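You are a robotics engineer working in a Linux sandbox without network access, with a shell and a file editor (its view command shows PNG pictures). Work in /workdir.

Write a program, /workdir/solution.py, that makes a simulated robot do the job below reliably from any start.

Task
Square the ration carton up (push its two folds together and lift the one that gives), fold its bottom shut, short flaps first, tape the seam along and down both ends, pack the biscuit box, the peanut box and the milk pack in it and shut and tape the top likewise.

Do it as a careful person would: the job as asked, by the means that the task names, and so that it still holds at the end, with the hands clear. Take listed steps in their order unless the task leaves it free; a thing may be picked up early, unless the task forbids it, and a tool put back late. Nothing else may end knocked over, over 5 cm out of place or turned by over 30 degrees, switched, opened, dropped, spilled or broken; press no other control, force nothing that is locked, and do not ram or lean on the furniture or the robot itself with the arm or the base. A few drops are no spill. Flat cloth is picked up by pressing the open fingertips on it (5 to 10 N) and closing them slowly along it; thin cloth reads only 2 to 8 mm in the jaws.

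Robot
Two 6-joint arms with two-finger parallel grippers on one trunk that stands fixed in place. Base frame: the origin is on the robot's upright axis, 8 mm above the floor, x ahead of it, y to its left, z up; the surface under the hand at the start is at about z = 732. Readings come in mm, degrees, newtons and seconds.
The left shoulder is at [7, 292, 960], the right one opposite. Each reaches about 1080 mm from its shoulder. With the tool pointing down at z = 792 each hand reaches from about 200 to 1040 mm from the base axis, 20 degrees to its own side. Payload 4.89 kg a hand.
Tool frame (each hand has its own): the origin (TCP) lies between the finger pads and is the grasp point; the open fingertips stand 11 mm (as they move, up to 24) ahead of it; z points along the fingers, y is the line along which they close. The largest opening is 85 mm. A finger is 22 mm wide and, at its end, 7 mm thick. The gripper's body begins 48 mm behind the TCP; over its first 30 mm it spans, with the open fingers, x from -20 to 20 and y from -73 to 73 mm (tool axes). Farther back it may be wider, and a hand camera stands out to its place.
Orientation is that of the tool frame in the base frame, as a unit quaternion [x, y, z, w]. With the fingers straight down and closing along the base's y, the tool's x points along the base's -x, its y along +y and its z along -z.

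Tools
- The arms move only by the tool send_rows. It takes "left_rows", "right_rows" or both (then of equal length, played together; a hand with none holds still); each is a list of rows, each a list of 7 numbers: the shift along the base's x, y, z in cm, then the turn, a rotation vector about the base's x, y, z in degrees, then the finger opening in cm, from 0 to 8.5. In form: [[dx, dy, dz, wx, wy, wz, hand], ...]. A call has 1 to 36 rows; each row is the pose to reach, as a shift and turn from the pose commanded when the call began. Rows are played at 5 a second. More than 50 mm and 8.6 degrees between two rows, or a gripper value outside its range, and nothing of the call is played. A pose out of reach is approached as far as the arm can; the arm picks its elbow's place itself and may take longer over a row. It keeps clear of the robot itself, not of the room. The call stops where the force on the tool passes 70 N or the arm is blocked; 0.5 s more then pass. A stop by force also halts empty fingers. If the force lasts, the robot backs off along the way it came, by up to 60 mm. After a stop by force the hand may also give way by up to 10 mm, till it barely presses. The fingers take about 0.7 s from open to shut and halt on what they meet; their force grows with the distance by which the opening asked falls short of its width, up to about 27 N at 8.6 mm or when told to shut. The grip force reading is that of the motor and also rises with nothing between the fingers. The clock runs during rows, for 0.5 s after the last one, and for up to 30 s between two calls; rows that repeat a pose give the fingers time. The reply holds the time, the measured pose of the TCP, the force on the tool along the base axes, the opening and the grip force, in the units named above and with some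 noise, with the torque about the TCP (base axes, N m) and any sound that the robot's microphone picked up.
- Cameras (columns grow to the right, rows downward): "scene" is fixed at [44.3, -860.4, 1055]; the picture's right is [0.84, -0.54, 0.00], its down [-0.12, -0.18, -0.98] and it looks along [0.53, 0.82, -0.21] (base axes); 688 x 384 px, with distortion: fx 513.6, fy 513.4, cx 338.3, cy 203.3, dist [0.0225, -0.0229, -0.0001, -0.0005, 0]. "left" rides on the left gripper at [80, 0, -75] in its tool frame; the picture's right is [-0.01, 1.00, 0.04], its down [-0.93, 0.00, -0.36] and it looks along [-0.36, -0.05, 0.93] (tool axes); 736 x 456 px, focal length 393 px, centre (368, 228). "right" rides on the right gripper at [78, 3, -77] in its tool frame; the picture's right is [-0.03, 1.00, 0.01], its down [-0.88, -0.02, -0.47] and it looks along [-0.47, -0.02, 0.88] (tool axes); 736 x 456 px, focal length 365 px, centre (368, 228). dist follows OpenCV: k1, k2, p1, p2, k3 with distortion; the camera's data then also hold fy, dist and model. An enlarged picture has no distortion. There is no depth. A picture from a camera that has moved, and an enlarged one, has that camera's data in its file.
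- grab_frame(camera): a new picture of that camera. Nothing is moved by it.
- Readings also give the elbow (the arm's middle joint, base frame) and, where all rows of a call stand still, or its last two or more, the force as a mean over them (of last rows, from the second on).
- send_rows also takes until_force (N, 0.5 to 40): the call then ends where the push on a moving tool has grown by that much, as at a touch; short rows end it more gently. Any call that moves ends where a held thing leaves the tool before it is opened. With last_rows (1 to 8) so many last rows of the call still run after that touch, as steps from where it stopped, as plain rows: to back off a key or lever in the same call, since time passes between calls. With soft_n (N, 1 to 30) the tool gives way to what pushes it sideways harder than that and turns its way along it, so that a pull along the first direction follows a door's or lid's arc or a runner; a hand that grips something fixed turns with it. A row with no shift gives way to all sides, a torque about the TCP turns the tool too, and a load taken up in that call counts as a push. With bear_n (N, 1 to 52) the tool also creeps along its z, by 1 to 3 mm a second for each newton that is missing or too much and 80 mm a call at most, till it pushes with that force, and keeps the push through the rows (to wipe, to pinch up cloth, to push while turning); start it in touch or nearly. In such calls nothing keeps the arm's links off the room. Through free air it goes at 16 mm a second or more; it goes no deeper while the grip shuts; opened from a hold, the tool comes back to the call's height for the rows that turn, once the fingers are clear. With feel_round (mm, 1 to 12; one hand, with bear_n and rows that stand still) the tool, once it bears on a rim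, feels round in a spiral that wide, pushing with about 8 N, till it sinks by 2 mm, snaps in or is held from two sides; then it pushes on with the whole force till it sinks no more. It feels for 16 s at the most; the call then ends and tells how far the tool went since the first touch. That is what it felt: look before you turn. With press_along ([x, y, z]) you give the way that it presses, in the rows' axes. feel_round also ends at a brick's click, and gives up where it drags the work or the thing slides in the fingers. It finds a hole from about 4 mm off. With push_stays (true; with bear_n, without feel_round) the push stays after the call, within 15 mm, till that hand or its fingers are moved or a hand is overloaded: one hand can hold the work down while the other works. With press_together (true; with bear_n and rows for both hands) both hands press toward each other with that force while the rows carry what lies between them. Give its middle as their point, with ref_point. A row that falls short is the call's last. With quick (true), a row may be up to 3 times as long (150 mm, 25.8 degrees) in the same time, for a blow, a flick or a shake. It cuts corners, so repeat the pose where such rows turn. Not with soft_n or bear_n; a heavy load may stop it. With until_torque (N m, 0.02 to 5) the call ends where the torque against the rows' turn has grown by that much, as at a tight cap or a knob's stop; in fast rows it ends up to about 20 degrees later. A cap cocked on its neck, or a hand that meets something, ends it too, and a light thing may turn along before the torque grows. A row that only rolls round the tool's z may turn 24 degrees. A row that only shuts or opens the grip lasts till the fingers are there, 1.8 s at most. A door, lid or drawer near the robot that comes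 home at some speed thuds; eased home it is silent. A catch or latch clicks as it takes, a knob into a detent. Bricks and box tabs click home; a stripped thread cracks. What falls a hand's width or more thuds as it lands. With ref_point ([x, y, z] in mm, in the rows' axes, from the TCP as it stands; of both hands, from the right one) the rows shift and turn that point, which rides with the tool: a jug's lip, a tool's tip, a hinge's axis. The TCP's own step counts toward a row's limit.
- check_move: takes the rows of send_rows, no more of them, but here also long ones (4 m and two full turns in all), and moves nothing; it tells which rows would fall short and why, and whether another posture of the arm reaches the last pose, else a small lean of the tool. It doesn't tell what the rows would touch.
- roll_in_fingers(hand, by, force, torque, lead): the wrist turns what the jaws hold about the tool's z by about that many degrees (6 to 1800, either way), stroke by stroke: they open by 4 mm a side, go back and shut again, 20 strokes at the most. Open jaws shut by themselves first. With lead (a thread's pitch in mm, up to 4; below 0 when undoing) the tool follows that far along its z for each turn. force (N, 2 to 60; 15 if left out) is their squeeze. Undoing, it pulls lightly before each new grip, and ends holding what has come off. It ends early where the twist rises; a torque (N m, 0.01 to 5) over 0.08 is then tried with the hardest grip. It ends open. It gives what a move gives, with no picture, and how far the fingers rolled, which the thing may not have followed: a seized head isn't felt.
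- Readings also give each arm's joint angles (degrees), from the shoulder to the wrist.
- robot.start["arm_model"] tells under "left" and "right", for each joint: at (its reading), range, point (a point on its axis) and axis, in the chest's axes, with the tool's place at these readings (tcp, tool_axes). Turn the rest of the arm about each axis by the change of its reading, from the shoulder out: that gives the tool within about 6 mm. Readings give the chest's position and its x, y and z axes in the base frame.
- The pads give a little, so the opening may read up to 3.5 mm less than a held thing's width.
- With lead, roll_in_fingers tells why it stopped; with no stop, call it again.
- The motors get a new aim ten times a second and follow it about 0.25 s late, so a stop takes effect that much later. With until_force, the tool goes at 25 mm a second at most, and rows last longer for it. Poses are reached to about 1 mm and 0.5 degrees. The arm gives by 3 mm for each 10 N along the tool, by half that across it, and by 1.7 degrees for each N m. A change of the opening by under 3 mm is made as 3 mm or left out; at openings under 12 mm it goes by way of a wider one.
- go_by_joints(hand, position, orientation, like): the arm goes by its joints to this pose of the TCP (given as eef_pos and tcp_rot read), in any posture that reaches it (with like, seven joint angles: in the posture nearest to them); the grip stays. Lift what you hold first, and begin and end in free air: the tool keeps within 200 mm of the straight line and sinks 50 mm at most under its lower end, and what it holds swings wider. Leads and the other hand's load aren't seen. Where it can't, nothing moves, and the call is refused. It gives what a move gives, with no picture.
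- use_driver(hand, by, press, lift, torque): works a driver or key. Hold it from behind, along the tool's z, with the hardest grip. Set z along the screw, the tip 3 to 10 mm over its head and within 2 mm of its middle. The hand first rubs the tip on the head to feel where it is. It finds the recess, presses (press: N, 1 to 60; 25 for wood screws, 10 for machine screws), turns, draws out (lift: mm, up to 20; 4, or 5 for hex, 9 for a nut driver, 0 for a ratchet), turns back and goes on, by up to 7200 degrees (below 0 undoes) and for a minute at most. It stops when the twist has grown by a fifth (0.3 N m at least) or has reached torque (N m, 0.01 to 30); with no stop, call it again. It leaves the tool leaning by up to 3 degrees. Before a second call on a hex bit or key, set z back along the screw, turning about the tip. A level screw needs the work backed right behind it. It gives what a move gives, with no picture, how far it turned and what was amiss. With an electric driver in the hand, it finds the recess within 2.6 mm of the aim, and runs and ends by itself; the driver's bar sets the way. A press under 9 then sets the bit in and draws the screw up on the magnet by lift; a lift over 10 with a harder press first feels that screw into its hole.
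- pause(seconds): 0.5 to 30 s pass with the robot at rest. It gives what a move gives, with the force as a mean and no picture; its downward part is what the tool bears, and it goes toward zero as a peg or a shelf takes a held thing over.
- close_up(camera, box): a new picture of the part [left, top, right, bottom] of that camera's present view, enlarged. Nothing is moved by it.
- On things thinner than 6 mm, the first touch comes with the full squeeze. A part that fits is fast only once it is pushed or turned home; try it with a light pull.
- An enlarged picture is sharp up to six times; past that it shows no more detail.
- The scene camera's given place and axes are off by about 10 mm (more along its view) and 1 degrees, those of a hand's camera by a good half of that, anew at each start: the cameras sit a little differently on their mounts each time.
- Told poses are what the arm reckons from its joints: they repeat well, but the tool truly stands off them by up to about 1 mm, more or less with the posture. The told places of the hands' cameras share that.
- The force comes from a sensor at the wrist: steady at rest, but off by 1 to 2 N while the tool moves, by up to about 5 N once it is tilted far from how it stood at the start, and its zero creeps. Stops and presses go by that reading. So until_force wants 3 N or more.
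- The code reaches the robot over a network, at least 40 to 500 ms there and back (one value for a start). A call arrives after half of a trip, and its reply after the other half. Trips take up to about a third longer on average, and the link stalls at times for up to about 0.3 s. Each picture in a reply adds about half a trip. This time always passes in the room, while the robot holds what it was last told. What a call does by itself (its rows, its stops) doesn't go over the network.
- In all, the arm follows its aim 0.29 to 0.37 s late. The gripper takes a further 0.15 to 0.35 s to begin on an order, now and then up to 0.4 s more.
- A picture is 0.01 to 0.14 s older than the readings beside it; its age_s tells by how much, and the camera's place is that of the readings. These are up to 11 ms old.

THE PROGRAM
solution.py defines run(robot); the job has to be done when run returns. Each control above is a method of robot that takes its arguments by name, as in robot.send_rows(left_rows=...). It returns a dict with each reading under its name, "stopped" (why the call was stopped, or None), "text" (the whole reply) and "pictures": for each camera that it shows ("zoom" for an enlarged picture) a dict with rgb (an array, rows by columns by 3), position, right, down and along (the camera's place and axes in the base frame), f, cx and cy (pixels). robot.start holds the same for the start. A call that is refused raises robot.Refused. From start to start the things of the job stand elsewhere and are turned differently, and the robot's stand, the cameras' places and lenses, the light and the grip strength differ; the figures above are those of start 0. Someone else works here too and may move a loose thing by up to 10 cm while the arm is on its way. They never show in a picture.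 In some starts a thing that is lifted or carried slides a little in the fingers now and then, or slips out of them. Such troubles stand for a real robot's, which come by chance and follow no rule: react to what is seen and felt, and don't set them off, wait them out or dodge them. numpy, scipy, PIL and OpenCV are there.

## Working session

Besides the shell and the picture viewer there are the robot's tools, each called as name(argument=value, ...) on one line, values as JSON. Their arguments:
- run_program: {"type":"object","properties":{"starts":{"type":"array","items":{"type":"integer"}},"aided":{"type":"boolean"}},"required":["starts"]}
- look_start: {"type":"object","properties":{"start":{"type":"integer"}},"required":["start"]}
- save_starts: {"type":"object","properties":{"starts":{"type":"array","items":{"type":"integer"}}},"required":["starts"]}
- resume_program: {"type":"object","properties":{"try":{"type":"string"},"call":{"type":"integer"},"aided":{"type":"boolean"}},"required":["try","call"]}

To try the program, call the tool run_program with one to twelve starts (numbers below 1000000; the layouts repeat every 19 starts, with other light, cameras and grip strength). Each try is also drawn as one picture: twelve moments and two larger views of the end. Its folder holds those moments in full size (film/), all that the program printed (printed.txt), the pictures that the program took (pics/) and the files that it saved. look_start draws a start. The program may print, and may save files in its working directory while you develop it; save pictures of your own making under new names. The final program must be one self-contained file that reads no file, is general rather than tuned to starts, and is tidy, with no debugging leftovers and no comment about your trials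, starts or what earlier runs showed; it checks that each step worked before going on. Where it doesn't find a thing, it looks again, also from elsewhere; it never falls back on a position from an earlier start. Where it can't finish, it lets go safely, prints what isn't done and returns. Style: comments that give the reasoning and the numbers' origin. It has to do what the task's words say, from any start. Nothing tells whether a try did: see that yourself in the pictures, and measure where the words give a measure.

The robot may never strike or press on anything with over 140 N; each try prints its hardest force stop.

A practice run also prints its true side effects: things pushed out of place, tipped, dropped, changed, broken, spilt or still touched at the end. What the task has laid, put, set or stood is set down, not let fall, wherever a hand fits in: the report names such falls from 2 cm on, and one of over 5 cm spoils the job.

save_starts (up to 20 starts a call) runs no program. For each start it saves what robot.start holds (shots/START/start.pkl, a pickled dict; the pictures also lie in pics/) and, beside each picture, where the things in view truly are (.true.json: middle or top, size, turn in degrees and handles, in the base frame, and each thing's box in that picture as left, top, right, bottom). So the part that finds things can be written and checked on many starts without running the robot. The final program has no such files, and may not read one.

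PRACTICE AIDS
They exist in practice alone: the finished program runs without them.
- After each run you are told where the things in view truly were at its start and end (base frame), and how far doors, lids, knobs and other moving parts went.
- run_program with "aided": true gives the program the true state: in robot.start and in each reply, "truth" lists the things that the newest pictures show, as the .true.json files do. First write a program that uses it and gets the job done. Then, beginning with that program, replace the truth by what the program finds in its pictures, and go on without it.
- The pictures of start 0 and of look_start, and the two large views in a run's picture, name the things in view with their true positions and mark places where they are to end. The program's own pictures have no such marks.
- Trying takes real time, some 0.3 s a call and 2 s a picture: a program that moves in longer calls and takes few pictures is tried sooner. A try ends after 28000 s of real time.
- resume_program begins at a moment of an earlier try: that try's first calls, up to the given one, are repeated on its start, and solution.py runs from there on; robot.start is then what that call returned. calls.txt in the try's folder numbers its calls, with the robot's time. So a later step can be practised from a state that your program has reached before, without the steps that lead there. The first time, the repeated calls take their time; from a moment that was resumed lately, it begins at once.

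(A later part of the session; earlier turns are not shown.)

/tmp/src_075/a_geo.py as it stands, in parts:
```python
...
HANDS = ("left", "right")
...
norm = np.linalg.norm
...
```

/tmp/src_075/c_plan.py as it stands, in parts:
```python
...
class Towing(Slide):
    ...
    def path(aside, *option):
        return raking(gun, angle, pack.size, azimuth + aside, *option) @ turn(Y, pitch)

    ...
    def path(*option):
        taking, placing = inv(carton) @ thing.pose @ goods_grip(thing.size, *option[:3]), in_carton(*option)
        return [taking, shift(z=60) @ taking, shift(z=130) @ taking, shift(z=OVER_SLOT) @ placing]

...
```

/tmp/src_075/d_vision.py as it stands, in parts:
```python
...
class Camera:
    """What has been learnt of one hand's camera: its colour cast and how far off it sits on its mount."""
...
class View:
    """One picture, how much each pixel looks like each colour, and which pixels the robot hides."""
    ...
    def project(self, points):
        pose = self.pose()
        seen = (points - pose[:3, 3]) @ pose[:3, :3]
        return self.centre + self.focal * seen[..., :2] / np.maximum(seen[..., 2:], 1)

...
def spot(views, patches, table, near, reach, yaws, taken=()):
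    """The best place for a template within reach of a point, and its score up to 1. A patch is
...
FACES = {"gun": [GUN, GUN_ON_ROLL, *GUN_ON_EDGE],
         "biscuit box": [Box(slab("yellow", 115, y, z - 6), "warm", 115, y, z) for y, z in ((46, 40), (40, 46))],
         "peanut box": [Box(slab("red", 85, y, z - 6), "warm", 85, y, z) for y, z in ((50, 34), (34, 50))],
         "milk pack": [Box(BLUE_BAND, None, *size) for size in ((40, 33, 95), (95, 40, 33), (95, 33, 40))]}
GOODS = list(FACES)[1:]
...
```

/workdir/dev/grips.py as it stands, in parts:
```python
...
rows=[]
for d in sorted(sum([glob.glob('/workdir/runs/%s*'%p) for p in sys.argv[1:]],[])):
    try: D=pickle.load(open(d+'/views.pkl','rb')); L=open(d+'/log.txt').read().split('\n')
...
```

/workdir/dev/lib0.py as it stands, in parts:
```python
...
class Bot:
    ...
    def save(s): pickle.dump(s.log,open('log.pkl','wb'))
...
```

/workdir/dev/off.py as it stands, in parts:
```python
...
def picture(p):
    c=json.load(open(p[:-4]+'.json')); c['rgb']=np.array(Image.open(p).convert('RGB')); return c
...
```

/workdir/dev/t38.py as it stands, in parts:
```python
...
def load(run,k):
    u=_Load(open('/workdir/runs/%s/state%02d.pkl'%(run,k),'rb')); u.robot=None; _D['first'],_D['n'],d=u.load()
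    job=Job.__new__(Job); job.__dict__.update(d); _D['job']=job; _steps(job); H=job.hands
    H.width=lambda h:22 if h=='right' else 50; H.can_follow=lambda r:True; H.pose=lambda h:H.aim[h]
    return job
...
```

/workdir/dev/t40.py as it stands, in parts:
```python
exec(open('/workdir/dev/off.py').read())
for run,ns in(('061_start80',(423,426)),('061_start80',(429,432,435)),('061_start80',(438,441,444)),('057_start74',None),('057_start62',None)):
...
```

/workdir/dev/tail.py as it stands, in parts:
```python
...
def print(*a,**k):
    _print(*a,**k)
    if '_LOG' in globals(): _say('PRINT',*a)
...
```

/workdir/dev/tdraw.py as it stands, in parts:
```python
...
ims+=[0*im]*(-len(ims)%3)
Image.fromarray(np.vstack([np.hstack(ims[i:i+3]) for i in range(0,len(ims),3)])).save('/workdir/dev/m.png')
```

run_program(starts=[1001,1002,1003,1004,1005,1006,1007,1008,1009,1010])

```text
start 1001: the program ran to its end; ended at 976 s after 524 calls; force stops 0; side effects: none; picture: runs/075_start1001/film.png
truly, at the start (base frame, mm): ration carton middle [467.0, -33.0, 740.0], turned -78.0 degrees; biscuit box middle [319.0, 208.0, 757.0], turned -51.0 degrees; ration carton inside top [418.0, -43.0, 812.0], turned -78.0 degrees; peanut box middle [518.0, 230.0, 754.0], turned 138.0 degrees; milk pack middle [405.0, 137.0, 789.0], turned -30.0 degrees; ration carton back top flap middle [585.0, -150.0, 749.0], turned to 0.0 degrees (shut 90.0, open 0.0); ration carton back wall middle [496.0, -170.0, 749.0], turned to 178.0 degrees (shut 90.0, open 0.0); ration carton right top flap middle [589.0, -186.0, 743.0], turned to -0.0 degrees (shut 90.0, open 0.0); ration carton right wall middle [503.0, -204.0, 743.0], turned to 2.0 degrees (shut 90.0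, open 0.0); ration carton front top flap middle [556.0, -14.0, 740.0], turned to 0.0 degrees (shut 90.0, open 0.0); ration carton left top flap middle [545.0, 20.0, 747.0], turned to 0.0 degrees (shut 90.0, open 0.0); ration carton left wall middle [459.0, 2.0, 747.0], turned to 2.0 degrees (shut 90.0, open 0.0); ration carton back bottom flap middle [407.0, -189.0, 749.0], turned to 0.0 degrees (shut 90.0, open 0.0); ration carton right bottom flap middle [418.0, -222.0, 743.0], turned to -0.0 degrees (shut 90.0, open 0.0); ration carton front bottom flap middle [377.0, -52.0, 740.0], turned to 0.0 degrees (shut 90.0, open 0.0); ration carton left bottom flap middle [374.0, -17.0, 747.0], turned to 0.0 degrees (shut 90.0, open 0.0)
truly, at the end (base frame, mm): ration carton middle [541.0, 21.0, 796.0], turned -10.0 degrees; ration carton front top flap middle [535.0, -14.0, 851.0], turned to 90.3 degrees (shut 90.0, open 0.0)
truly, parts that move: ration carton back top flap turns from 90 (shut) to 0 (open) degrees: 0 at the start, -87.5 to 90.4 on the way, 90.3 at the end; ration carton back wall turns from 90 (shut) to 0 (open) degrees: 178 at the start, 45 to 178 on the way, 92.7 at the end; ration carton right top flap turns from 90 (shut) to 0 (open) degrees: -0 at the start, -0 to 146.3 on the way, 90 at the end; ration carton right wall turns from 90 (shut) to 0 (open) degrees: 2 at the start, 2 to 135 on the way, 87.3 at the end; ration carton front top flap turns from 90 (shut) to 0 (open) degrees: 0 at the start, -88.2 to 90.3 on the way, 90.3 at the end; ration carton left top flap turns from 90 (shut) to 0 (open) degrees: 0 at the start, 0 to 147.1 on the way, 90 at the end; ration carton left wall turns from 90 (shut) to 0 (open) degrees: 2 at the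 start, 2 to 135 on the way, 87.3 at the end; ration carton back bottom flap turns from 90 (shut) to 0 (open) degrees: 0 at the start, -0.2 to 90.4 on the way, 90 at the end
Letting go, because the load slipped from the fingers.
Letting go, because the load slipped from the fingers.

start 1002: the program ran to its end; ended at 887 s after 471 calls; force stops 0; side effects: none; picture: runs/075_start1002/film.png
truly, at the start (base frame, mm): ration carton middle [406.0, -149.0, 743.0], turned -90.0 degrees; biscuit box middle [404.0, 81.0, 762.0], turned 180.0 degrees; ration carton inside top [357.0, -149.0, 814.0], turned -90.0 degrees; peanut box middle [384.0, 188.0, 759.0], turned -155.0 degrees; milk pack middle [528.0, 101.0, 788.0], turned 40.0 degrees; leaflet middle [774.0, -97.0, 873.0], turned -102.0 degrees; ration carton back top flap middle [499.0, -288.0, 751.0], turned to 0.0 degrees (shut 90.0, open 0.0); ration carton left top flap middle [493.0, -113.0, 749.0], turned to 0.0 degrees (shut 90.0, open 0.0); ration carton front top flap middle [497.0, -148.0, 743.0], turned to 0.0 degrees (shut 90.0, open 0.0); ration carton back wall middle [407.0, -289.0, 751.0], turned to 178.0 degrees (shut 90.0, open 0.0); ration carton left wall middle [406.0, -114.0, 749.0], turned to 2.0 degrees (shut 90.0, open 0.0); red tape gun middle [497.0, -602.0, 770.0], turned -54.0 degrees
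truly, at the end (base frame, mm): ration carton middle [470.0, -204.0, 798.0], turned 157.0 degrees; peanut box middle [381.0, 185.0, 759.0], turned -156.0 degrees; red tape gun middle [496.0, -601.0, 770.0], turned -54.0 degrees
truly, parts that move: ration carton back top flap turns from 90 (shut) to 0 (open) degrees: 0 at the start, -88 to 90.3 on the way, 90.3 at the end; ration carton left top flap turns from 90 (shut) to 0 (open) degrees: 0 at the start, 0 to 146 on the way, 90 at the end; ration carton front top flap turns from 90 (shut) to 0 (open) degrees: 0 at the start, -88.8 to 90.3 on the way, 90.3 at the end; ration carton back wall turns from 90 (shut) to 0 (open) degrees: 178 at the start, 45.1 to 178 on the way, 92.6 at the end; ration carton left wall turns from 90 (shut) to 0 (open) degrees: 2 at the start, 2 to 134.9 on the way, 87.4 at the end; ration carton left bottom flap turns from 90 (shut) to 0 (open) degrees: 0 at the start, 0 to 146.7 on the way, 89.7 at the end; ration carton front bottom flap turns from 90 (shut) to 0 (open) degrees: 0 at the start, -1.2 to 90.3 on the way, 90 at the end; ration carton back bottom flap turns from 90 (shut) to 0 (open) degrees: 0 at the start, -1.4 to 90.3 on the way, 90 at the end
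Letting go, because the load slipped from the fingers.

start 1003: the program ran to its end; ended at 769 s after 443 calls; force stops 0; side effects: none; picture: runs/075_start1003/film.png
truly, at the start (base frame, mm): ration carton middle [643.0, -154.0, 741.0], turned -92.0 degrees; biscuit box middle [739.0, 184.0, 758.0], turned 7.0 degrees; ration carton inside top [594.0, -153.0, 813.0], turned -92.0 degrees; peanut box middle [756.0, 61.0, 755.0], turned -12.0 degrees; milk pack middle [866.0, 105.0, 790.0], turned 177.0 degrees; ration carton back wall middle [639.0, -294.0, 750.0], turned to 178.0 degrees (shut 90.0, open 0.0); ration carton back bottom flap middle [548.0, -292.0, 750.0], turned to 0.0 degrees (shut 90.0, open 0.0); ration carton right bottom flap middle [551.0, -327.0, 743.0], turned to -0.0 degrees (shut 90.0, open 0.0); ration carton back top flap middle [731.0, -297.0, 750.0], turned to 0.0 degrees (shut 90.0, open 0.0); ration carton front bottom flap middle [552.0, -152.0, 741.0], turned to 0.0 degrees (shut 90.0, open 0.0); ration carton left wall middle [644.0, -119.0, 747.0], turned to 2.0 degrees (shut 90.0, open 0.0); ration carton front top flap middle [735.0, -157.0, 741.0], turned to 0.0 degrees (shut 90.0, open 0.0); ration carton left bottom flap middle [557.0, -117.0, 747.0], turned to 0.0 degrees (shut 90.0, open 0.0); leaflet middle [922.0, -282.0, 872.0], turned -83.0 degrees; ration carton left top flap middle [732.0, -122.0, 747.0], turned to 0.0 degrees (shut 90.0, open 0.0); red tape gun middle [627.0, -614.0, 768.0], turned 1.0 degrees
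truly, at the end (base frame, mm): ration carton middle [623.0, -216.0, 797.0], turned 157.0 degrees; red tape gun middle [627.0, -616.0, 768.0], turned 1.0 degrees
truly, parts that move: ration carton back wall turns from 90 (shut) to 0 (open) degrees: 178 at the start, 45.1 to 178 on the way, 92.7 at the end; ration carton back bottom flap turns from 90 (shut) to 0 (open) degrees: 0 at the start, -1.5 to 90.3 on the way, 90 at the end; ration carton right bottom flap turns from 90 (shut) to 0 (open) degrees: -0 at the start, -0 to 145.5 on the way, 89.7 at the end; ration carton back top flap turns from 90 (shut) to 0 (open) degrees: 0 at the start, -86.6 to 90.3 on the way, 90.3 at the end; ration carton front bottom flap turns from 90 (shut) to 0 (open) degrees: 0 at the start, -1.5 to 90.4 on the way, 90 at the end; ration carton left wall turns from 90 (shut) to 0 (open) degrees: 2 at the start, 2 to 134.9 on the way, 87.3 at the end; ration carton front top flap turns from 90 (shut) to 0 (open) degrees: 0 at the start, -88.6 to 90.3 on the way, 90.3 at the end; ration carton left bottom flap turns from 90 (shut) to 0 (open) degrees: 0 at the start, 0 to 145.9 on the way, 89.7 at the end

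start 1004: the program ran to its end; ended at 1002 s after 516 calls; force stops 0; side effects: none; picture: runs/075_start1004/film.png
truly, at the start (base frame, mm): ration carton middle [501.0, -210.0, 741.0], turned -113.0 degrees; biscuit box middle [307.0, -36.0, 759.0], turned 111.0 degrees; ration carton inside top [456.0, -191.0, 813.0], turned -113.0 degrees; peanut box middle [377.0, 222.0, 756.0], turned 44.0 degrees; milk pack middle [424.0, 64.0, 786.0], turned -26.0 degrees; ration carton back top flap middle [530.0, -375.0, 750.0], turned to 0.0 degrees (shut 90.0, open 0.0); red tape gun middle [621.0, -595.0, 768.0], turned -27.0 degrees; ration carton back wall middle [446.0, -339.0, 750.0], turned to 178.0 degrees (shut 90.0, open 0.0); ration carton front top flap middle [585.0, -247.0, 741.0], turned to 0.0 degrees (shut 90.0, open 0.0); ration carton left top flap middle [596.0, -213.0, 748.0], turned to 0.0 degrees (shut 90.0, open 0.0); leaflet middle [776.0, -167.0, 872.0], turned -88.0 degrees; ration carton left wall middle [515.0, -178.0, 748.0], turned to 2.0 degrees (shut 90.0, open 0.0); ration carton back bottom flap middle [362.0, -302.0, 750.0], turned to 0.0 degrees (shut 90.0, open 0.0); ration carton front bottom flap middle [418.0, -174.0, 741.0], turned to 0.0 degrees (shut 90.0, open 0.0); ration carton left bottom flap middle [435.0, -143.0, 748.0], turned to 0.0 degrees (shut 90.0, open 0.0)
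truly, at the end (base frame, mm): ration carton middle [528.0, -57.0, 797.0], turned -22.0 degrees; red tape gun middle [627.0, -596.0, 768.0], turned -27.0 degrees
truly, parts that move: ration carton back top flap turns from 90 (shut) to 0 (open) degrees: 0 at the start, -88.1 to 90.4 on the way, 90.3 at the end; ration carton back wall turns from 90 (shut) to 0 (open) degrees: 178 at the start, 45 to 178 on the way, 92.8 at the end; ration carton front top flap turns from 90 (shut) to 0 (open) degrees: 0 at the start, -88.2 to 90.4 on the way, 90.3 at the end; ration carton left top flap turns from 90 (shut) to 0 (open) degrees: 0 at the start, -0.5 to 146.4 on the way, 90 at the end; ration carton left wall turns from 90 (shut) to 0 (open) degrees: 2 at the start, 2 to 135 on the way, 87.2 at the end; ration carton back bottom flap turns from 90 (shut) to 0 (open) degrees: 0 at the start, 0 to 90.3 on the way, 90 at the end; ration carton front bottom flap turns from 90 (shut) to 0 (open) degrees: 0 at the start, 0 to 90.3 on the way, 90 at the end; ration carton left bottom flap turns from 90 (shut) to 0 (open) degrees: 0 at the start, 0 to 146.3 on the way, 89.7 at the end
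Letting go, because the fingers came down on the biscuit box.
Letting go, because the load slipped from the fingers.

start 1005: the program ran to its end; ended at 1033 s after 549 calls; force stops 0; side effects: none; picture: runs/075_start1005/film.png
truly, at the start (base frame, mm): ration carton middle [356.0, -122.0, 734.0], turned -103.0 degrees; biscuit box middle [571.0, 226.0, 754.0], turned -110.0 degrees; ration carton inside top [308.0, -111.0, 806.0], turned -103.0 degrees; peanut box middle [406.0, 87.0, 751.0], turned 162.0 degrees; milk pack middle [559.0, 4.0, 777.0], turned -70.0 degrees; leaflet middle [779.0, -215.0, 865.0], turned -104.0 degrees; ration carton back top flap middle [414.0, -279.0, 743.0], turned to 0.0 degrees (shut 90.0, open 0.0); ration carton front top flap middle [445.0, -143.0, 734.0], turned to 0.0 degrees (shut 90.0, open 0.0); ration carton left top flap middle [449.0, -108.0, 740.0], turned to 0.0 degrees (shut 90.0, open 0.0); ration carton back wall middle [325.0, -258.0, 743.0], turned to 178.0 degrees (shut 90.0, open 0.0); ration carton left wall middle [364.0, -88.0, 740.0], turned to 2.0 degrees (shut 90.0, open 0.0); red tape gun middle [516.0, -553.0, 761.0], turned -27.0 degrees
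truly, at the end (base frame, mm): ration carton middle [373.0, -109.0, 790.0], turned 58.0 degrees; red tape gun middle [514.0, -554.0, 761.0], turned -27.0 degrees
truly, parts that move: ration carton back top flap turns from 90 (shut) to 0 (open) degrees: 0 at the start, -88.5 to 90.4 on the way, 90.3 at the end; ration carton front top flap turns from 90 (shut) to 0 (open) degrees: 0 at the start, -88.1 to 90.3 on the way, 90.3 at the end; ration carton left top flap turns from 90 (shut) to 0 (open) degrees: 0 at the start, -0.2 to 144.5 on the way, 90 at the end; ration carton back wall turns from 90 (shut) to 0 (open) degrees: 178 at the start, 45 to 178 on the way, 92.1 at the end; ration carton left wall turns from 90 (shut) to 0 (open) degrees: 2 at the start, 2 to 135 on the way, 87.9 at the end; ration carton left bottom flap turns from 90 (shut) to 0 (open) degrees: 0 at the start, 0 to 145.6 on the way, 89.7 at the end; ration carton front bottom flap turns from 90 (shut) to 0 (open) degrees: 0 at the start, 0 to 90.4 on the way, 90 at the end; ration carton back bottom flap turns from 90 (shut) to 0 (open) degrees: 0 at the start, -0.2 to 90.4 on the way, 90 at the end
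Letting go, because the load slipped from the fingers.

start 1006: the program ran to its end; ended at 920 s after 444 calls; force stops 0; side effects: none; picture: runs/075_start1006/film.png
truly, at the start (base frame, mm): ration carton middle [635.0, -167.0, 735.0], turned -94.0 degrees; biscuit box middle [585.0, 118.0, 754.0], turned -30.0 degrees; ration carton inside top [585.0, -163.0, 807.0], turned -94.0 degrees; peanut box middle [751.0, 172.0, 751.0], turned 2.0 degrees; milk pack middle [832.0, -67.0, 781.0], turned -40.0 degrees; ration carton back wall middle [625.0, -306.0, 744.0], turned to 178.0 degrees (shut 90.0, open 0.0); ration carton back bottom flap middle [534.0, -300.0, 744.0], turned to 0.0 degrees (shut 90.0, open 0.0); ration carton right wall middle [622.0, -342.0, 738.0], turned to 2.0 degrees (shut 90.0, open 0.0); ration carton right bottom flap middle [535.0, -335.0, 738.0], turned to -0.0 degrees (shut 90.0, open 0.0); ration carton back top flap middle [716.0, -313.0, 744.0], turned to 0.0 degrees (shut 90.0, open 0.0); ration carton right top flap middle [709.0, -348.0, 738.0], turned to -0.0 degrees (shut 90.0, open 0.0); ration carton front bottom flap middle [544.0, -160.0, 735.0], turned to 0.0 degrees (shut 90.0, open 0.0); ration carton left wall middle [637.0, -132.0, 741.0], turned to 2.0 degrees (shut 90.0, open 0.0); ration carton left bottom flap middle [550.0, -125.0, 741.0], turned to 0.0 degrees (shut 90.0, open 0.0); ration carton front top flap middle [726.0, -174.0, 735.0], turned to 0.0 degrees (shut 90.0, open 0.0); ration carton left top flap middle [725.0, -138.0, 741.0], turned to 0.0 degrees (shut 90.0, open 0.0)
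truly, at the end (base frame, mm): ration carton middle [618.0, -183.0, 791.0], turned 159.0 degrees; red tape gun middle [590.0, -596.0, 762.0], turned -16.0 degrees
truly, parts that move: ration carton back wall turns from 90 (shut) to 0 (open) degrees: 178 at the start, 45.3 to 178 on the way, 92.7 at the end; ration carton back bottom flap turns from 90 (shut) to 0 (open) degrees: 0 at the start, -1.5 to 90.3 on the way, 90 at the end; ration carton right wall turns from 90 (shut) to 0 (open) degrees: 2 at the start, 2 to 134.7 on the way, 87.3 at the end; ration carton right bottom flap turns from 90 (shut) to 0 (open) degrees: -0 at the start, -0 to 143.8 on the way, 89.7 at the end; ration carton back top flap turns from 90 (shut) to 0 (open) degrees: 0 at the start, -88.4 to 90.3 on the way, 90.3 at the end; ration carton right top flap turns from 90 (shut) to 0 (open) degrees: -0 at the start, -0 to 145.6 on the way, 90 at the end; ration carton front bottom flap turns from 90 (shut) to 0 (open) degrees: 0 at the start, -1.5 to 90.3 on the way, 90 at the end; ration carton left wall turns from 90 (shut) to 0 (open) degrees: 2 at the start, 2 to 134.7 on the way, 87.3 at the end

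start 1007: the program ran to its end; ended at 906 s after 542 calls; force stops 0; side effects: none; picture: runs/075_start1007/film.png
truly, at the start (base frame, mm): biscuit box middle [342.0, 41.0, 752.0], turned 13.0 degrees; ration carton inside top [353.0, -176.0, 805.0], turned -79.0 degrees; peanut box middle [453.0, 114.0, 749.0], turned 12.0 degrees; milk pack middle [620.0, 25.0, 777.0], turned 42.0 degrees; ration carton back top flap middle [518.0, -287.0, 742.0], turned to 0.0 degrees (shut 90.0, open 0.0); ration carton right top flap middle [521.0, -322.0, 736.0], turned to -0.0 degrees (shut 90.0, open 0.0); ration carton back wall middle [429.0, -304.0, 742.0], turned to 178.0 degrees (shut 90.0, open 0.0); ration carton right wall middle [435.0, -339.0, 736.0], turned to 2.0 degrees (shut 90.0, open 0.0); ration carton back bottom flap middle [339.0, -321.0, 742.0], turned to 0.0 degrees (shut 90.0, open 0.0); ration carton right bottom flap middle [350.0, -355.0, 736.0], turned to -0.0 degrees (shut 90.0, open 0.0); ration carton front top flap middle [492.0, -149.0, 733.0], turned to 0.0 degrees (shut 90.0, open 0.0); leaflet middle [784.0, -217.0, 864.0], turned -95.0 degrees; ration carton left top flap middle [481.0, -116.0, 740.0], turned to 0.0 degrees (shut 90.0, open 0.0); ration carton left wall middle [396.0, -132.0, 740.0], turned to 2.0 degrees (shut 90.0, open 0.0); red tape gun middle [468.0, -621.0, 760.0], turned 32.0 degrees; ration carton front bottom flap middle [313.0, -184.0, 733.0], turned to 0.0 degrees (shut 90.0, open 0.0)
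truly, at the end (base frame, mm): ration carton middle [503.0, -192.0, 789.0], turned 158.0 degrees; red tape gun middle [470.0, -621.0, 760.0], turned 32.0 degrees
truly, parts that move: ration carton back top flap turns from 90 (shut) to 0 (open) degrees: 0 at the start, -88.4 to 90.3 on the way, 90.3 at the end; ration carton right top flap turns from 90 (shut) to 0 (open) degrees: -0 at the start, -0.1 to 146.3 on the way, 90 at the end; ration carton back wall turns from 90 (shut) to 0 (open) degrees: 178 at the start, 45 to 178 on the way, 92.7 at the end; ration carton right wall turns from 90 (shut) to 0 (open) degrees: 2 at the start, 2 to 135 on the way, 87.3 at the end; ration carton back bottom flap turns from 90 (shut) to 0 (open) degrees: 0 at the start, -0.8 to 90.3 on the way, 90 at the end; ration carton right bottom flap turns from 90 (shut) to 0 (open) degrees: -0 at the start, -0 to 144.9 on the way, 89.7 at the end; ration carton front top flap turns from 90 (shut) to 0 (open) degrees: 0 at the start, -87.7 to 90.3 on the way, 90.3 at the end; ration carton left top flap turns from 90 (shut) to 0 (open) degrees: 0 at the start, 0 to 145.8 on the way, 90 at the end
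Letting go, because the load slipped from the fingers.
Letting go, because the load slipped from the fingers.

start 1008: the program ran to its end; ended at 820 s after 461 calls; force stops 0; side effects: none; picture: runs/075_start1008/film.png
truly, at the start (base frame, mm): ration carton middle [738.0, -180.0, 745.0], turned -101.0 degrees; biscuit box middle [772.0, 168.0, 763.0], turned 63.0 degrees; ration carton inside top [690.0, -171.0, 816.0], turned -101.0 degrees; peanut box middle [739.0, 0.0, 760.0], turned 74.0 degrees; milk pack middle [610.0, 94.0, 790.0], turned -119.0 degrees; ration carton back bottom flap middle [623.0, -301.0, 753.0], turned to 0.0 degrees (shut 90.0, open 0.0); ration carton right bottom flap middle [620.0, -336.0, 747.0], turned to -0.0 degrees (shut 90.0, open 0.0); ration carton back wall middle [713.0, -318.0, 753.0], turned to 178.0 degrees (shut 90.0, open 0.0); red tape gun middle [700.0, -557.0, 772.0], turned 31.0 degrees; ration carton back top flap middle [802.0, -334.0, 753.0], turned to 0.0 degrees (shut 90.0, open 0.0); ration carton front bottom flap middle [649.0, -163.0, 745.0], turned to 0.0 degrees (shut 90.0, open 0.0); ration carton left bottom flap middle [659.0, -129.0, 751.0], turned to 0.0 degrees (shut 90.0, open 0.0)
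truly, at the end (base frame, mm): ration carton middle [733.0, -55.0, 800.0], turned -13.0 degrees
truly, parts that move: ration carton back bottom flap turns from 90 (shut) to 0 (open) degrees: 0 at the start, 0 to 90.3 on the way, 90 at the end; ration carton right bottom flap turns from 90 (shut) to 0 (open) degrees: -0 at the start, -0 to 146 on the way, 89.7 at the end; ration carton back wall turns from 90 (shut) to 0 (open) degrees: 178 at the start, 45.1 to 178 on the way, 92.6 at the end; ration carton back top flap turns from 90 (shut) to 0 (open) degrees: 0 at the start, -88.6 to 90.3 on the way, 90.3 at the end; ration carton front bottom flap turns from 90 (shut) to 0 (open) degrees: 0 at the start, 0 to 90.3 on the way, 90 at the end; ration carton left bottom flap turns from 90 (shut) to 0 (open) degrees: 0 at the start, 0 to 145.4 on the way, 89.7 at the end; ration carton left wall turns from 90 (shut) to 0 (open) degrees: 2 at the start, 2 to 134.9 on the way, 87.4 at the end; ration carton left top flap turns from 90 (shut) to 0 (open) degrees: 0 at the start, -0.3 to 145.5 on the way, 90 at the end

start 1009: the program ran to its end; ended at 924 s after 456 calls; force stops 0; side effects: none; picture: runs/075_start1009/film.png
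truly, at the start (base frame, mm): ration carton middle [646.0, -164.0, 744.0], turned -23.0 degrees; biscuit box middle [537.0, 94.0, 761.0], turned 79.0 degrees; ration carton inside top [627.0, -209.0, 816.0], turned -23.0 degrees; peanut box middle [704.0, 208.0, 758.0], turned -176.0 degrees; milk pack middle [670.0, 81.0, 788.0], turned -14.0 degrees; ration carton left bottom flap middle [580.0, -231.0, 750.0], turned to 0.0 degrees (shut 90.0, open 0.0); ration carton front bottom flap middle [611.0, -248.0, 744.0], turned to 0.0 degrees (shut 90.0, open 0.0); red tape gun middle [649.0, -475.0, 771.0], turned -25.0 degrees; ration carton left wall middle [614.0, -150.0, 750.0], turned to 2.0 degrees (shut 90.0, open 0.0); ration carton back bottom flap middle [741.0, -302.0, 753.0], turned to 0.0 degrees (shut 90.0, open 0.0); ration carton right bottom flap middle [775.0, -311.0, 746.0], turned to -0.0 degrees (shut 90.0, open 0.0); ration carton left top flap middle [647.0, -69.0, 750.0], turned to 0.0 degrees (shut 90.0, open 0.0); ration carton back wall middle [776.0, -217.0, 753.0], turned to 178.0 degrees (shut 90.0, open 0.0); ration carton front top flap middle [681.0, -79.0, 744.0], turned to 0.0 degrees (shut 90.0, open 0.0); ration carton back top flap middle [811.0, -133.0, 753.0], turned to 0.0 degrees (shut 90.0, open 0.0)
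truly, at the end (base frame, mm): ration carton middle [662.0, -192.0, 800.0], turned -162.0 degrees
truly, parts that move: ration carton left bottom flap turns from 90 (shut) to 0 (open) degrees: 0 at the start, 0 to 146.9 on the way, 89.7 at the end; ration carton front bottom flap turns from 90 (shut) to 0 (open) degrees: 0 at the start, 0 to 90.3 on the way, 90 at the end; ration carton left wall turns from 90 (shut) to 0 (open) degrees: 2 at the start, 2 to 134.9 on the way, 87.5 at the end; ration carton back bottom flap turns from 90 (shut) to 0 (open) degrees: 0 at the start, 0 to 90.3 on the way, 90 at the end; ration carton right bottom flap turns from 90 (shut) to 0 (open) degrees: -0 at the start, -0 to 143.6 on the way, 89.7 at the end; ration carton left top flap turns from 90 (shut) to 0 (open) degrees: 0 at the start, 0 to 146.3 on the way, 90 at the end; ration carton back wall turns from 90 (shut) to 0 (open) degrees: 178 at the start, 45.1 to 178 on the way, 92.5 at the end; ration carton front top flap turns from 90 (shut) to 0 (open) degrees: 0 at the start, -88 to 90.3 on the way, 90.3 at the end

start 1010: the program ran to its end; ended at 990 s after 500 calls; force stops 0; side effects: none; picture: runs/075_start1010/film.png
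truly, at the start (base frame, mm): ration carton middle [454.0, -103.0, 751.0], turned -116.0 degrees; biscuit box middle [398.0, 207.0, 768.0], turned -48.0 degrees; ration carton inside top [410.0, -81.0, 822.0], turned -116.0 degrees; peanut box middle [505.0, 220.0, 765.0], turned 44.0 degrees; milk pack middle [429.0, 64.0, 795.0], turned 29.0 degrees; leaflet middle [772.0, -84.0, 881.0], turned -87.0 degrees; ration carton back top flap middle [474.0, -269.0, 759.0], turned to 0.0 degrees (shut 90.0, open 0.0); ration carton front top flap middle [536.0, -143.0, 751.0], turned to 0.0 degrees (shut 90.0, open 0.0); ration carton left top flap middle [548.0, -110.0, 757.0], turned to 0.0 degrees (shut 90.0, open 0.0); ration carton back wall middle [392.0, -228.0, 759.0], turned to 178.0 degrees (shut 90.0, open 0.0); ration carton left wall middle [470.0, -71.0, 757.0], turned to 2.0 degrees (shut 90.0, open 0.0); red tape gun middle [544.0, -523.0, 778.0], turned -11.0 degrees
truly, at the end (base frame, mm): ration carton middle [480.0, -192.0, 806.0], turned 158.0 degrees; red tape gun middle [544.0, -522.0, 778.0], turned -11.0 degrees
truly, parts that move: ration carton back top flap turns from 90 (shut) to 0 (open) degrees: 0 at the start, -88.3 to 90.3 on the way, 90.3 at the end; ration carton front top flap turns from 90 (shut) to 0 (open) degrees: 0 at the start, -88.9 to 90.3 on the way, 90.3 at the end; ration carton left top flap turns from 90 (shut) to 0 (open) degrees: 0 at the start, 0 to 146.5 on the way, 90 at the end; ration carton back wall turns from 90 (shut) to 0 (open) degrees: 178 at the start, 45 to 178 on the way, 92.7 at the end; ration carton left wall turns from 90 (shut) to 0 (open) degrees: 2 at the start, 2 to 135 on the way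, 87.3 at the end; ration carton left bottom flap turns from 90 (shut) to 0 (open) degrees: 0 at the start, 0 to 145.3 on the way, 89.7 at the end; ration carton front bottom flap turns from 90 (shut) to 0 (open) degrees: 0 at the start, -1.5 to 90.4 on the way, 90 at the end; ration carton right bottom flap turns from 90 (shut) to 0 (open) degrees: -0 at the start, -0 to 145.5 on the way, 89.7 at the end
```

```bash
cd /workdir; cat > dev/ends.py <<'E'
"""ends.py RUNGLOB...: the last film frame of each try, labelled -> dev/m.png"""
import sys,glob,cv2,numpy as np
ims=[]
for p in sys.argv[1:]:
    for d in sorted(glob.glob('/workdir/runs/'+p+'*')):
        im=cv2.resize(cv2.imread(sorted(glob.glob(d+'/film/*.png'))[-1]),(360,202),interpolation=cv2.INTER_AREA)
        im=(255*(im/255)**0.75).astype(np.uint8); cv2.putText(im,d.split('/')[-1],(4,14),0,0.45,(0,255,255),1); ims.append(im)
ims+=[0*ims[0]]*(-len(ims)%4)
cv2.imwrite('/workdir/dev/m.png',np.vstack([np.hstack(ims[i:i+4]) for i in range(0,len(ims),4)]))
E
python3 dev/ends.py 075 071_start151 071_start152 073_start157 073_start158 073_start161 073_start160
```

```text
(no output)
```

View /workdir/dev/m.png

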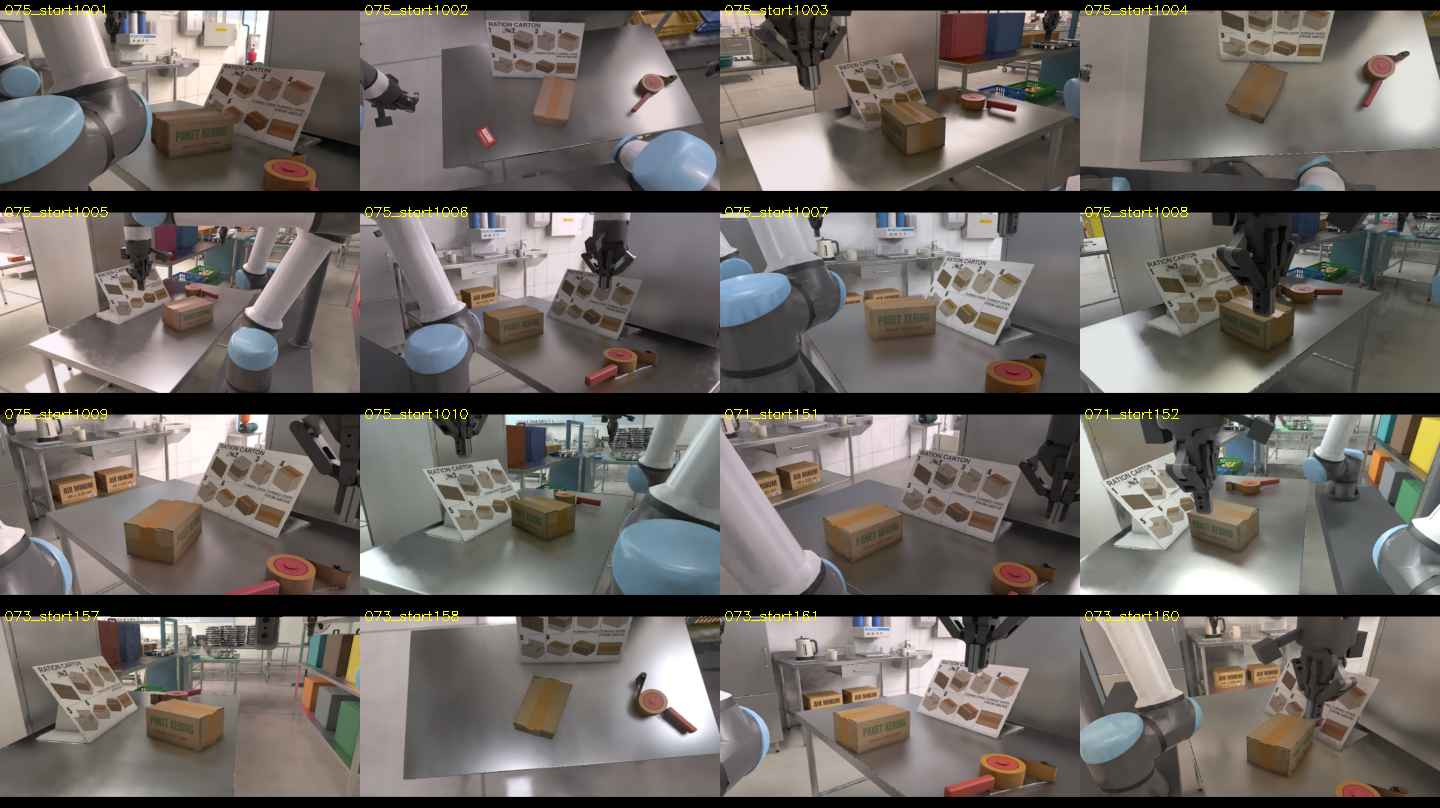

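```bash
cd /workdir && cat dev/off.py | head -30; python3 - <<'E'
import glob,json,numpy as np
for f in sorted(glob.glob('runs/075_start1002/pics/*.json')):
    j=json.load(open(f)); p=np.array(j['position']); a=np.array(j['along'])
    if p[2]>1150 and a[2]<-0.95: print(f.split('/')[-1],p.round(),(p+a*(770-p[2])/a[2]).round())
E
sed -n '/^class View/,/^def footprint\|^class Shape/p' src/d_vision.py; grep -n "FACES =" -A8 src/d_vision.py; sed -n '/^def box_shape/,/^def /p' src/d_vision.py
```

```text
"""Offline helpers: exec the sources, load saved views, draw models."""
import os,sys,glob,json,pickle,time,re
from PIL import Image
for f in sorted(glob.glob('/workdir/src/*.py')): exec(compile(open(f).read(),f,'exec'))
TR=pickle.load(open('/workdir/dev/truths.pkl','rb'))
TR[8].setdefault('ration carton',dict(centre=[331,-156,742],yaw=-62))
def picture(p):
    c=json.load(open(p[:-4]+'.json')); c['rgb']=np.array(Image.open(p).convert('RGB')); return c
def balls_of(rd):
    class R: start=rd
    h=Hands(R); return np.vstack([h.balls(k) for k in HANDS])
def old_views(d):
    log=pickle.load(open(d+'/log.pkl','rb')); cams={h:Camera() for h in HANDS}; V=[]
    for f in sorted(glob.glob(d+'/pics/*_[lr]*.png')):
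        n,h=os.path.basename(f)[:-4].split('_'); V.append(View(cams[h],picture(f),balls_of([r for r in log[:int(n)+1] if 'left_eef_pos' in r][-1])))
    return cams,V
def load_views(d,pick=lambda r:True,calibrated=True):
    cams={h:Camera() for h in HANDS}; V=[]
    D=pickle.load(open(d+'/views.pkl','rb'))
    for h in HANDS:
        cams[h].casts=list(D['casts'][h])
        if calibrated: cams[h].error=D['error'][h]
    files=sorted(glob.glob(d+'/pics/*_[lr]*.png'),key=lambda f:int(os.path.basename(f).split('_')[0]))[-len(D['views']):]
    for r,f in zip(D['views'],files):
        assert r['hand'] in f
        if pick(r):
            v=View(cams[r['hand']],picture(f),r['balls']); v.r=r; V.append(v)
    return cams,V
def true_pose(s,k):
    T=TR[s%19]; z=T['milk pack']['foot_top_z'][0]
045_right.json [ 429. -572. 1168.] [ 524. -585.  770.]
203_right.json [ 426. -575. 1167.] [ 520. -586.  770.]
216_right.json [ 426. -576. 1167.] [ 519. -588.  770.]
383_left.json [ 414. -148. 1209.] [ 526. -139.  770.]
386_left.json [ 526.  -62. 1209.] [ 478. -165.  770.]
448_right.json [ 426. -575. 1167.] [ 520. -589.  770.]
461_right.json [ 427. -576. 1167.] [ 522. -589.  770.]
class View:
    """One picture, how much each pixel looks like each colour, and which pixels the robot hides."""

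    def __init__(self, camera, picture, robot_balls):
        self.camera, self.focal = camera, picture["f"]
        self.centre = np.array([picture["cx"], picture["cy"]]) - 0.5
        self.told = np.eye(4)
        self.told[:3] = np.array([picture[key] for key in ("right", "down", "along", "position")]).T
        self.rgb = cv2.GaussianBlur(np.asarray(picture["rgb"], np.float32), (0, 0), 0.7)
        self.free = np.ones(self.rgb.shape[:2], np.float32)
        for ball in robot_balls:
            self.blank(self.free, ball[:3] + (ball[3] + 5) * DIRECTIONS)

        # Ratios of the channels do not depend on shading. The first views are wide ones, mostly of grey
        # steel and floor, so their median ratio is the cast. Glare and deep shadow have no colour.
        ratios = -np.diff(np.log(self.rgb + 4), axis=2)
        lit = (self.rgb.max(2) > 14) & (self.rgb.min(2) < 235)
        if len(camera.casts) < 4:
            camera.casts.append(np.median(ratios[lit & (self.free > 0) & (abs(ratios).max(2) < 0.45)], axis=0))
        red, yellow = np.moveaxis((ratios - np.median(camera.casts, axis=0)) * lit[..., None], 2, 0)
        # In these terms card is about (0.2, 0.3), its print (-0.1, 0.3), red things (0.7, 0.1), the
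        # biscuit box (0.2, 1.2), tape (0.4, 0.8) and the milk pack's band (-0.3, -0.5).
        warmth = red + yellow
        self.colour = {"warm": ramp(warmth, 0.08, 0.3), "green": ramp(yellow - red, 0.2, 0.35) * ramp(red, 0.08, 0),
                       "red": ramp(red, 0.25, 0.45) * ramp(red - yellow, -0.05, 0.15),
                       "yellow": ramp(yellow - 1.5 * red, 0.3, 0.6), "blue": ramp(warmth, -0.3, -0.6),
                       "tape": ramp(warmth, 0.65, 0.9)}
        for name in ("red", "yellow", "green"):             # fill in the lettering
            self.colour[name] = cv2.morphologyEx(self.colour[name], cv2.MORPH_CLOSE, np.ones((9, 9)))
        self.colour["blue"] = cv2.dilate(self.colour["blue"], np.ones((15, 15)))    # from above it is a thin line
        self.colour["card"] = np.maximum(self.colour["warm"], self.colour["green"]) * (
            1 - np.maximum(self.colour["red"], self.colour["yellow"]))

    def pose(self):
        return self.told @ shift(*self.camera.error[:3]) @ turn(self.camera.error[3:])

    def project(self, points):
        pose = self.pose()
        seen = (points - pose[:3, 3]) @ pose[:3, :3]
        return self.centre + self.focal * seen[..., :2] / np.maximum(seen[..., 2:], 1)

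    def depth(self, points):
        return (points - self.told[:3, 3]) @ self.told[:3, 2]

    def blank(self, mask, points):
        points = points[self.depth(points) > 30]
        if len(points) > 2:
            cv2.fillConvexPoly(mask, cv2.convexHull(self.project(points).astype(np.int32)), 0)


def looks_like(views, colour, points, taken=()):
    """From 0 to 1 for each of a grid of points, and the less the fewer views show it. Pixels of the
    taken blocks belong to something else."""
    total = weight = 0
    for view in views:
        pixels, free = view.project(points), view.free.copy()
        for block in taken:
            view.blank(free, block.corners())
        free = sample(free, pixels)
        total, weight = total + free * sample(view.colour[colour], pixels), weight + free
    return total / (0.8 * weight + 0.2 * len(views))


FAINT = 0.08                # a template scores up to this much on the bare table


def spot(views, patches, table, near, reach, yaws, taken=()):
    """The best place for a template within reach of a point, and its score up to 1. A patch is
    (colour, x, y, z, length, width, weight), with a negative weight where the colour must not be."""
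    cell = 6.0
    half = int(max(np.hypot(abs(x) + a / 2, abs(y) + b / 2) for _, x, y, _, a, b, _ in patches) / cell) + 1
    ticks = cell * np.arange(-int(reach / cell) - half, int(reach / cell) + half + 1)
    xs, ys = np.meshgrid(near[0] + ticks, near[1] + ticks)
    maps = {(colour, z): looks_like(views, colour, np.dstack([xs, ys, np.full_like(xs, table + z)]), taken)
            for colour, z in {(patch[0], patch[3]) for patch in patches}}
    dx, dy = np.meshgrid(*2 * [cell * np.arange(-half, half + 1)])
    off_table = (xs < 210) | (np.hypot(xs, ys) > 1350)      # on the robot's own bench, or far out of reach
    best = (-np.inf, None)
    for yaw in yaws:
        u, v = dx * cosd(yaw) + dy * sind(yaw), dy * cosd(yaw) - dx * sind(yaw)
        kernels = dict.fromkeys(maps, 0)
        for colour, x, y, z, length, width, weight in patches:
            inside = (abs(u - x) <= length / 2) & (abs(v - y) <= width / 2)
            kernels[colour, z] = kernels[colour, z] + weight * inside / inside.sum()
        score = sum(cv2.filter2D(maps[key], -1, kernels[key]) for key in maps)[half:-half, half:-half]
        score[off_table[half:-half, half:-half]] = -1
        row, column = np.add(np.unravel_index(score.argmax(), score.shape), half)
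        if score.max() > best[0]:
            best = (score.max(), place(xs[row, column], ys[row, column], table, yaw))
    return best[1], best[0] / sum(max(patch[6], 0) for patch in patches)


def slab(colour, length, width, z, x=0.0, gap=14):
    """Patches for a level rectangle of one colour with none of it around."""
    around = [(colour, x + s * (length / 2 + gap), 0, z, 14, width, -0.2) for s in (1, -1)]
    around += [(colour, x, s * (width / 2 + gap), z, length, 14, -0.2) for s in (1, -1)]
    return [(colour, x, 0, z, length, width, 1)] + around


def cuboid(size, pose=np.eye(4)):
    return Block(pose, size).corners()


def drum(radius, bottom, top, centre=ROLL):
    return np.array([(centre[0] + radius * cosd(a), centre[1] + radius * sind(a), z)
                     for a in range(0, 360, 15) for z in (bottom, top)])


class Shape:
215:FACES = {"gun": [GUN, GUN_ON_ROLL, *GUN_ON_EDGE],
216-         "biscuit box": [Box(slab("yellow", 115, y, z - 6), "warm", 115, y, z) for y, z in ((46, 40), (40, 46))],
217-         "peanut box": [Box(slab("red", 85, y, z - 6), "warm", 85, y, z) for y, z in ((50, 34), (34, 50))],
218-         "milk pack": [Box(BLUE_BAND, None, *size) for size in ((40, 33, 95), (95, 40, 33), (95, 33, 40))]}
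219-GOODS = list(FACES)[1:]
220-
221-
222-def outline_marks(view, solids, reach):
223-    """Cut the solids' outlines into short pieces and find the edge within reach, in mm, of each.
```

```bash
cd /workdir && sed -n 205,214p src/d_vision.py; cat > dev/tC.py <<'E'
"""tC.py RUNGLOB...: scores of lies_in_carton in runs without the dev tail"""
exec(open('/workdir/dev/off.py').read())
ims=[]
for p in sys.argv[1:]:
  for d in sorted(glob.glob('/workdir/runs/'+p+'*')):
    F=sorted(glob.glob(d+'/pics/*_[lr]*.json')); F=[f for f in F if '/000_' not in f]; J=[json.load(open(f)) for f in F]
    cams={h:Camera() for h in HANDS}; hand=lambda f:'left' if 'left' in f else 'right'; first=True
    for i in range(8,len(F)-1):
        (p0,a0),(p1,a1)=[(np.array(j['position']),np.array(j['along'])) for j in J[i:i+2]]
        if hand(F[i])==hand(F[i+1]) and min(p0[2],p1[2])>1185 and max(a0[2],a1[2])<-0.93 and norm(p0-p1)<200:
            if first: [View(cams[hand(f)],picture(f[:-5]+'.png'),[]) for f in F[:8]]; first=False
            V=[View(cams[hand(f)],picture(f[:-5]+'.png'),[]) for f in F[i:i+2]]; table=p0[2]-463
            mid=np.mean([p+a*(table+30-p[2])/a[2] for p,a in((p0,a0),(p1,a1))],0)
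            print(d.split('/')[-1],os.path.basename(F[i]),[round(max(spot(V,s.patches,table+7,mid,90,range(0,180,10))[1] for s in FACES[n]),2) for n in GOODS])
            v=V[0]; x,y=v.project(mid).astype(int); c=lambda a:cv2.getRectSubPix(np.ascontiguousarray(a,np.float32),(260,260),(float(x),float(y)))
            im=np.hstack([c(v.rgb),255*c(np.dstack([v.colour[k] for k in('red','yellow','blue')]))]).astype(np.uint8); cv2.putText(im,d.split('/')[-1],(4,14),0,0.45,(255,255,0),1); ims.append(im)
ims+=[0*ims[0]]*(-len(ims)%2)
Image.fromarray(np.vstack([np.hstack(ims[i:i+2]) for i in range(0,len(ims),2)])).save('/workdir/dev/m.png')
E
python3 dev/tC.py 075 071_start151 073_start157 073_start158 073_start161
```

```text
                  + [("red", -98, -18 + side, 22, 90, 10, -0.3) for side in (-28, 28)])
GUN_ON_EDGE = [Gun(lie, GUN_SOLIDS + [PLATE],
                   [("red", -87, -18, 28, 100, 24, 1), ("warm", *ROLL, 28, 90, 40, 1), ("warm", *ROLLER, 20, 40, 0.5)]
                   + [("red", -87, -18, 28 + side, 90, 10, -0.3) for side in (-32, 32)]) for lie in ON_EDGE]
# The leaflet bears two rows of four brown drawings on white.
LEAFLET = Shape([("warm", up * sind(LEAFLET_LEAN), y, up * cosd(LEAFLET_LEAN), 24, 60, weight)
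                 for y in (-158, -55, 48, 151) for up, weight in ((14, -0.6), (68, 1), (138, -1), (210, 1), (280, -0.4))], None, 360)
# The ways in which each small thing can lie: as it is put out, then as it may come to rest after a fall.
# The milk pack is as pale as the table but for its blue band, so it is fitted to edges of any colour.
BLUE_BAND = [("blue", 0, 0, z, 34, 34, 1) for z in (8, 26)] + [("blue", 0, 0, 26, 130, 130, -2)]
075_start1001 382_left.json [np.float32(0.0), np.float32(0.0), np.float32(0.0)]
075_start1002 383_left.json [np.float32(0.06), np.float32(0.29), np.float32(0.0)]
075_start1004 400_left.json [np.float32(0.07), np.float32(0.24), np.float32(0.0)]
075_start1007 387_left.json [np.float32(0.37), np.float32(0.05), np.float32(0.0)]
075_start1007 450_left.json [np.float32(0.36), np.float32(0.89), np.float32(0.0)]
071_start151 518_left.json [np.float32(0.33), np.float32(0.81), np.float32(0.0)]
071_start151 553_left.json [np.float32(0.32), np.float32(0.81), np.float32(0.0)]
073_start157 341_left.json [np.float32(0.0), np.float32(0.02), np.float32(0.0)]
073_start158 385_left.json [np.float32(0.18), np.float32(0.32), np.float32(0.0)]
073_start161 328_left.json [np.float32(0.0), np.float32(0.0), np.float32(0.0)]
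```

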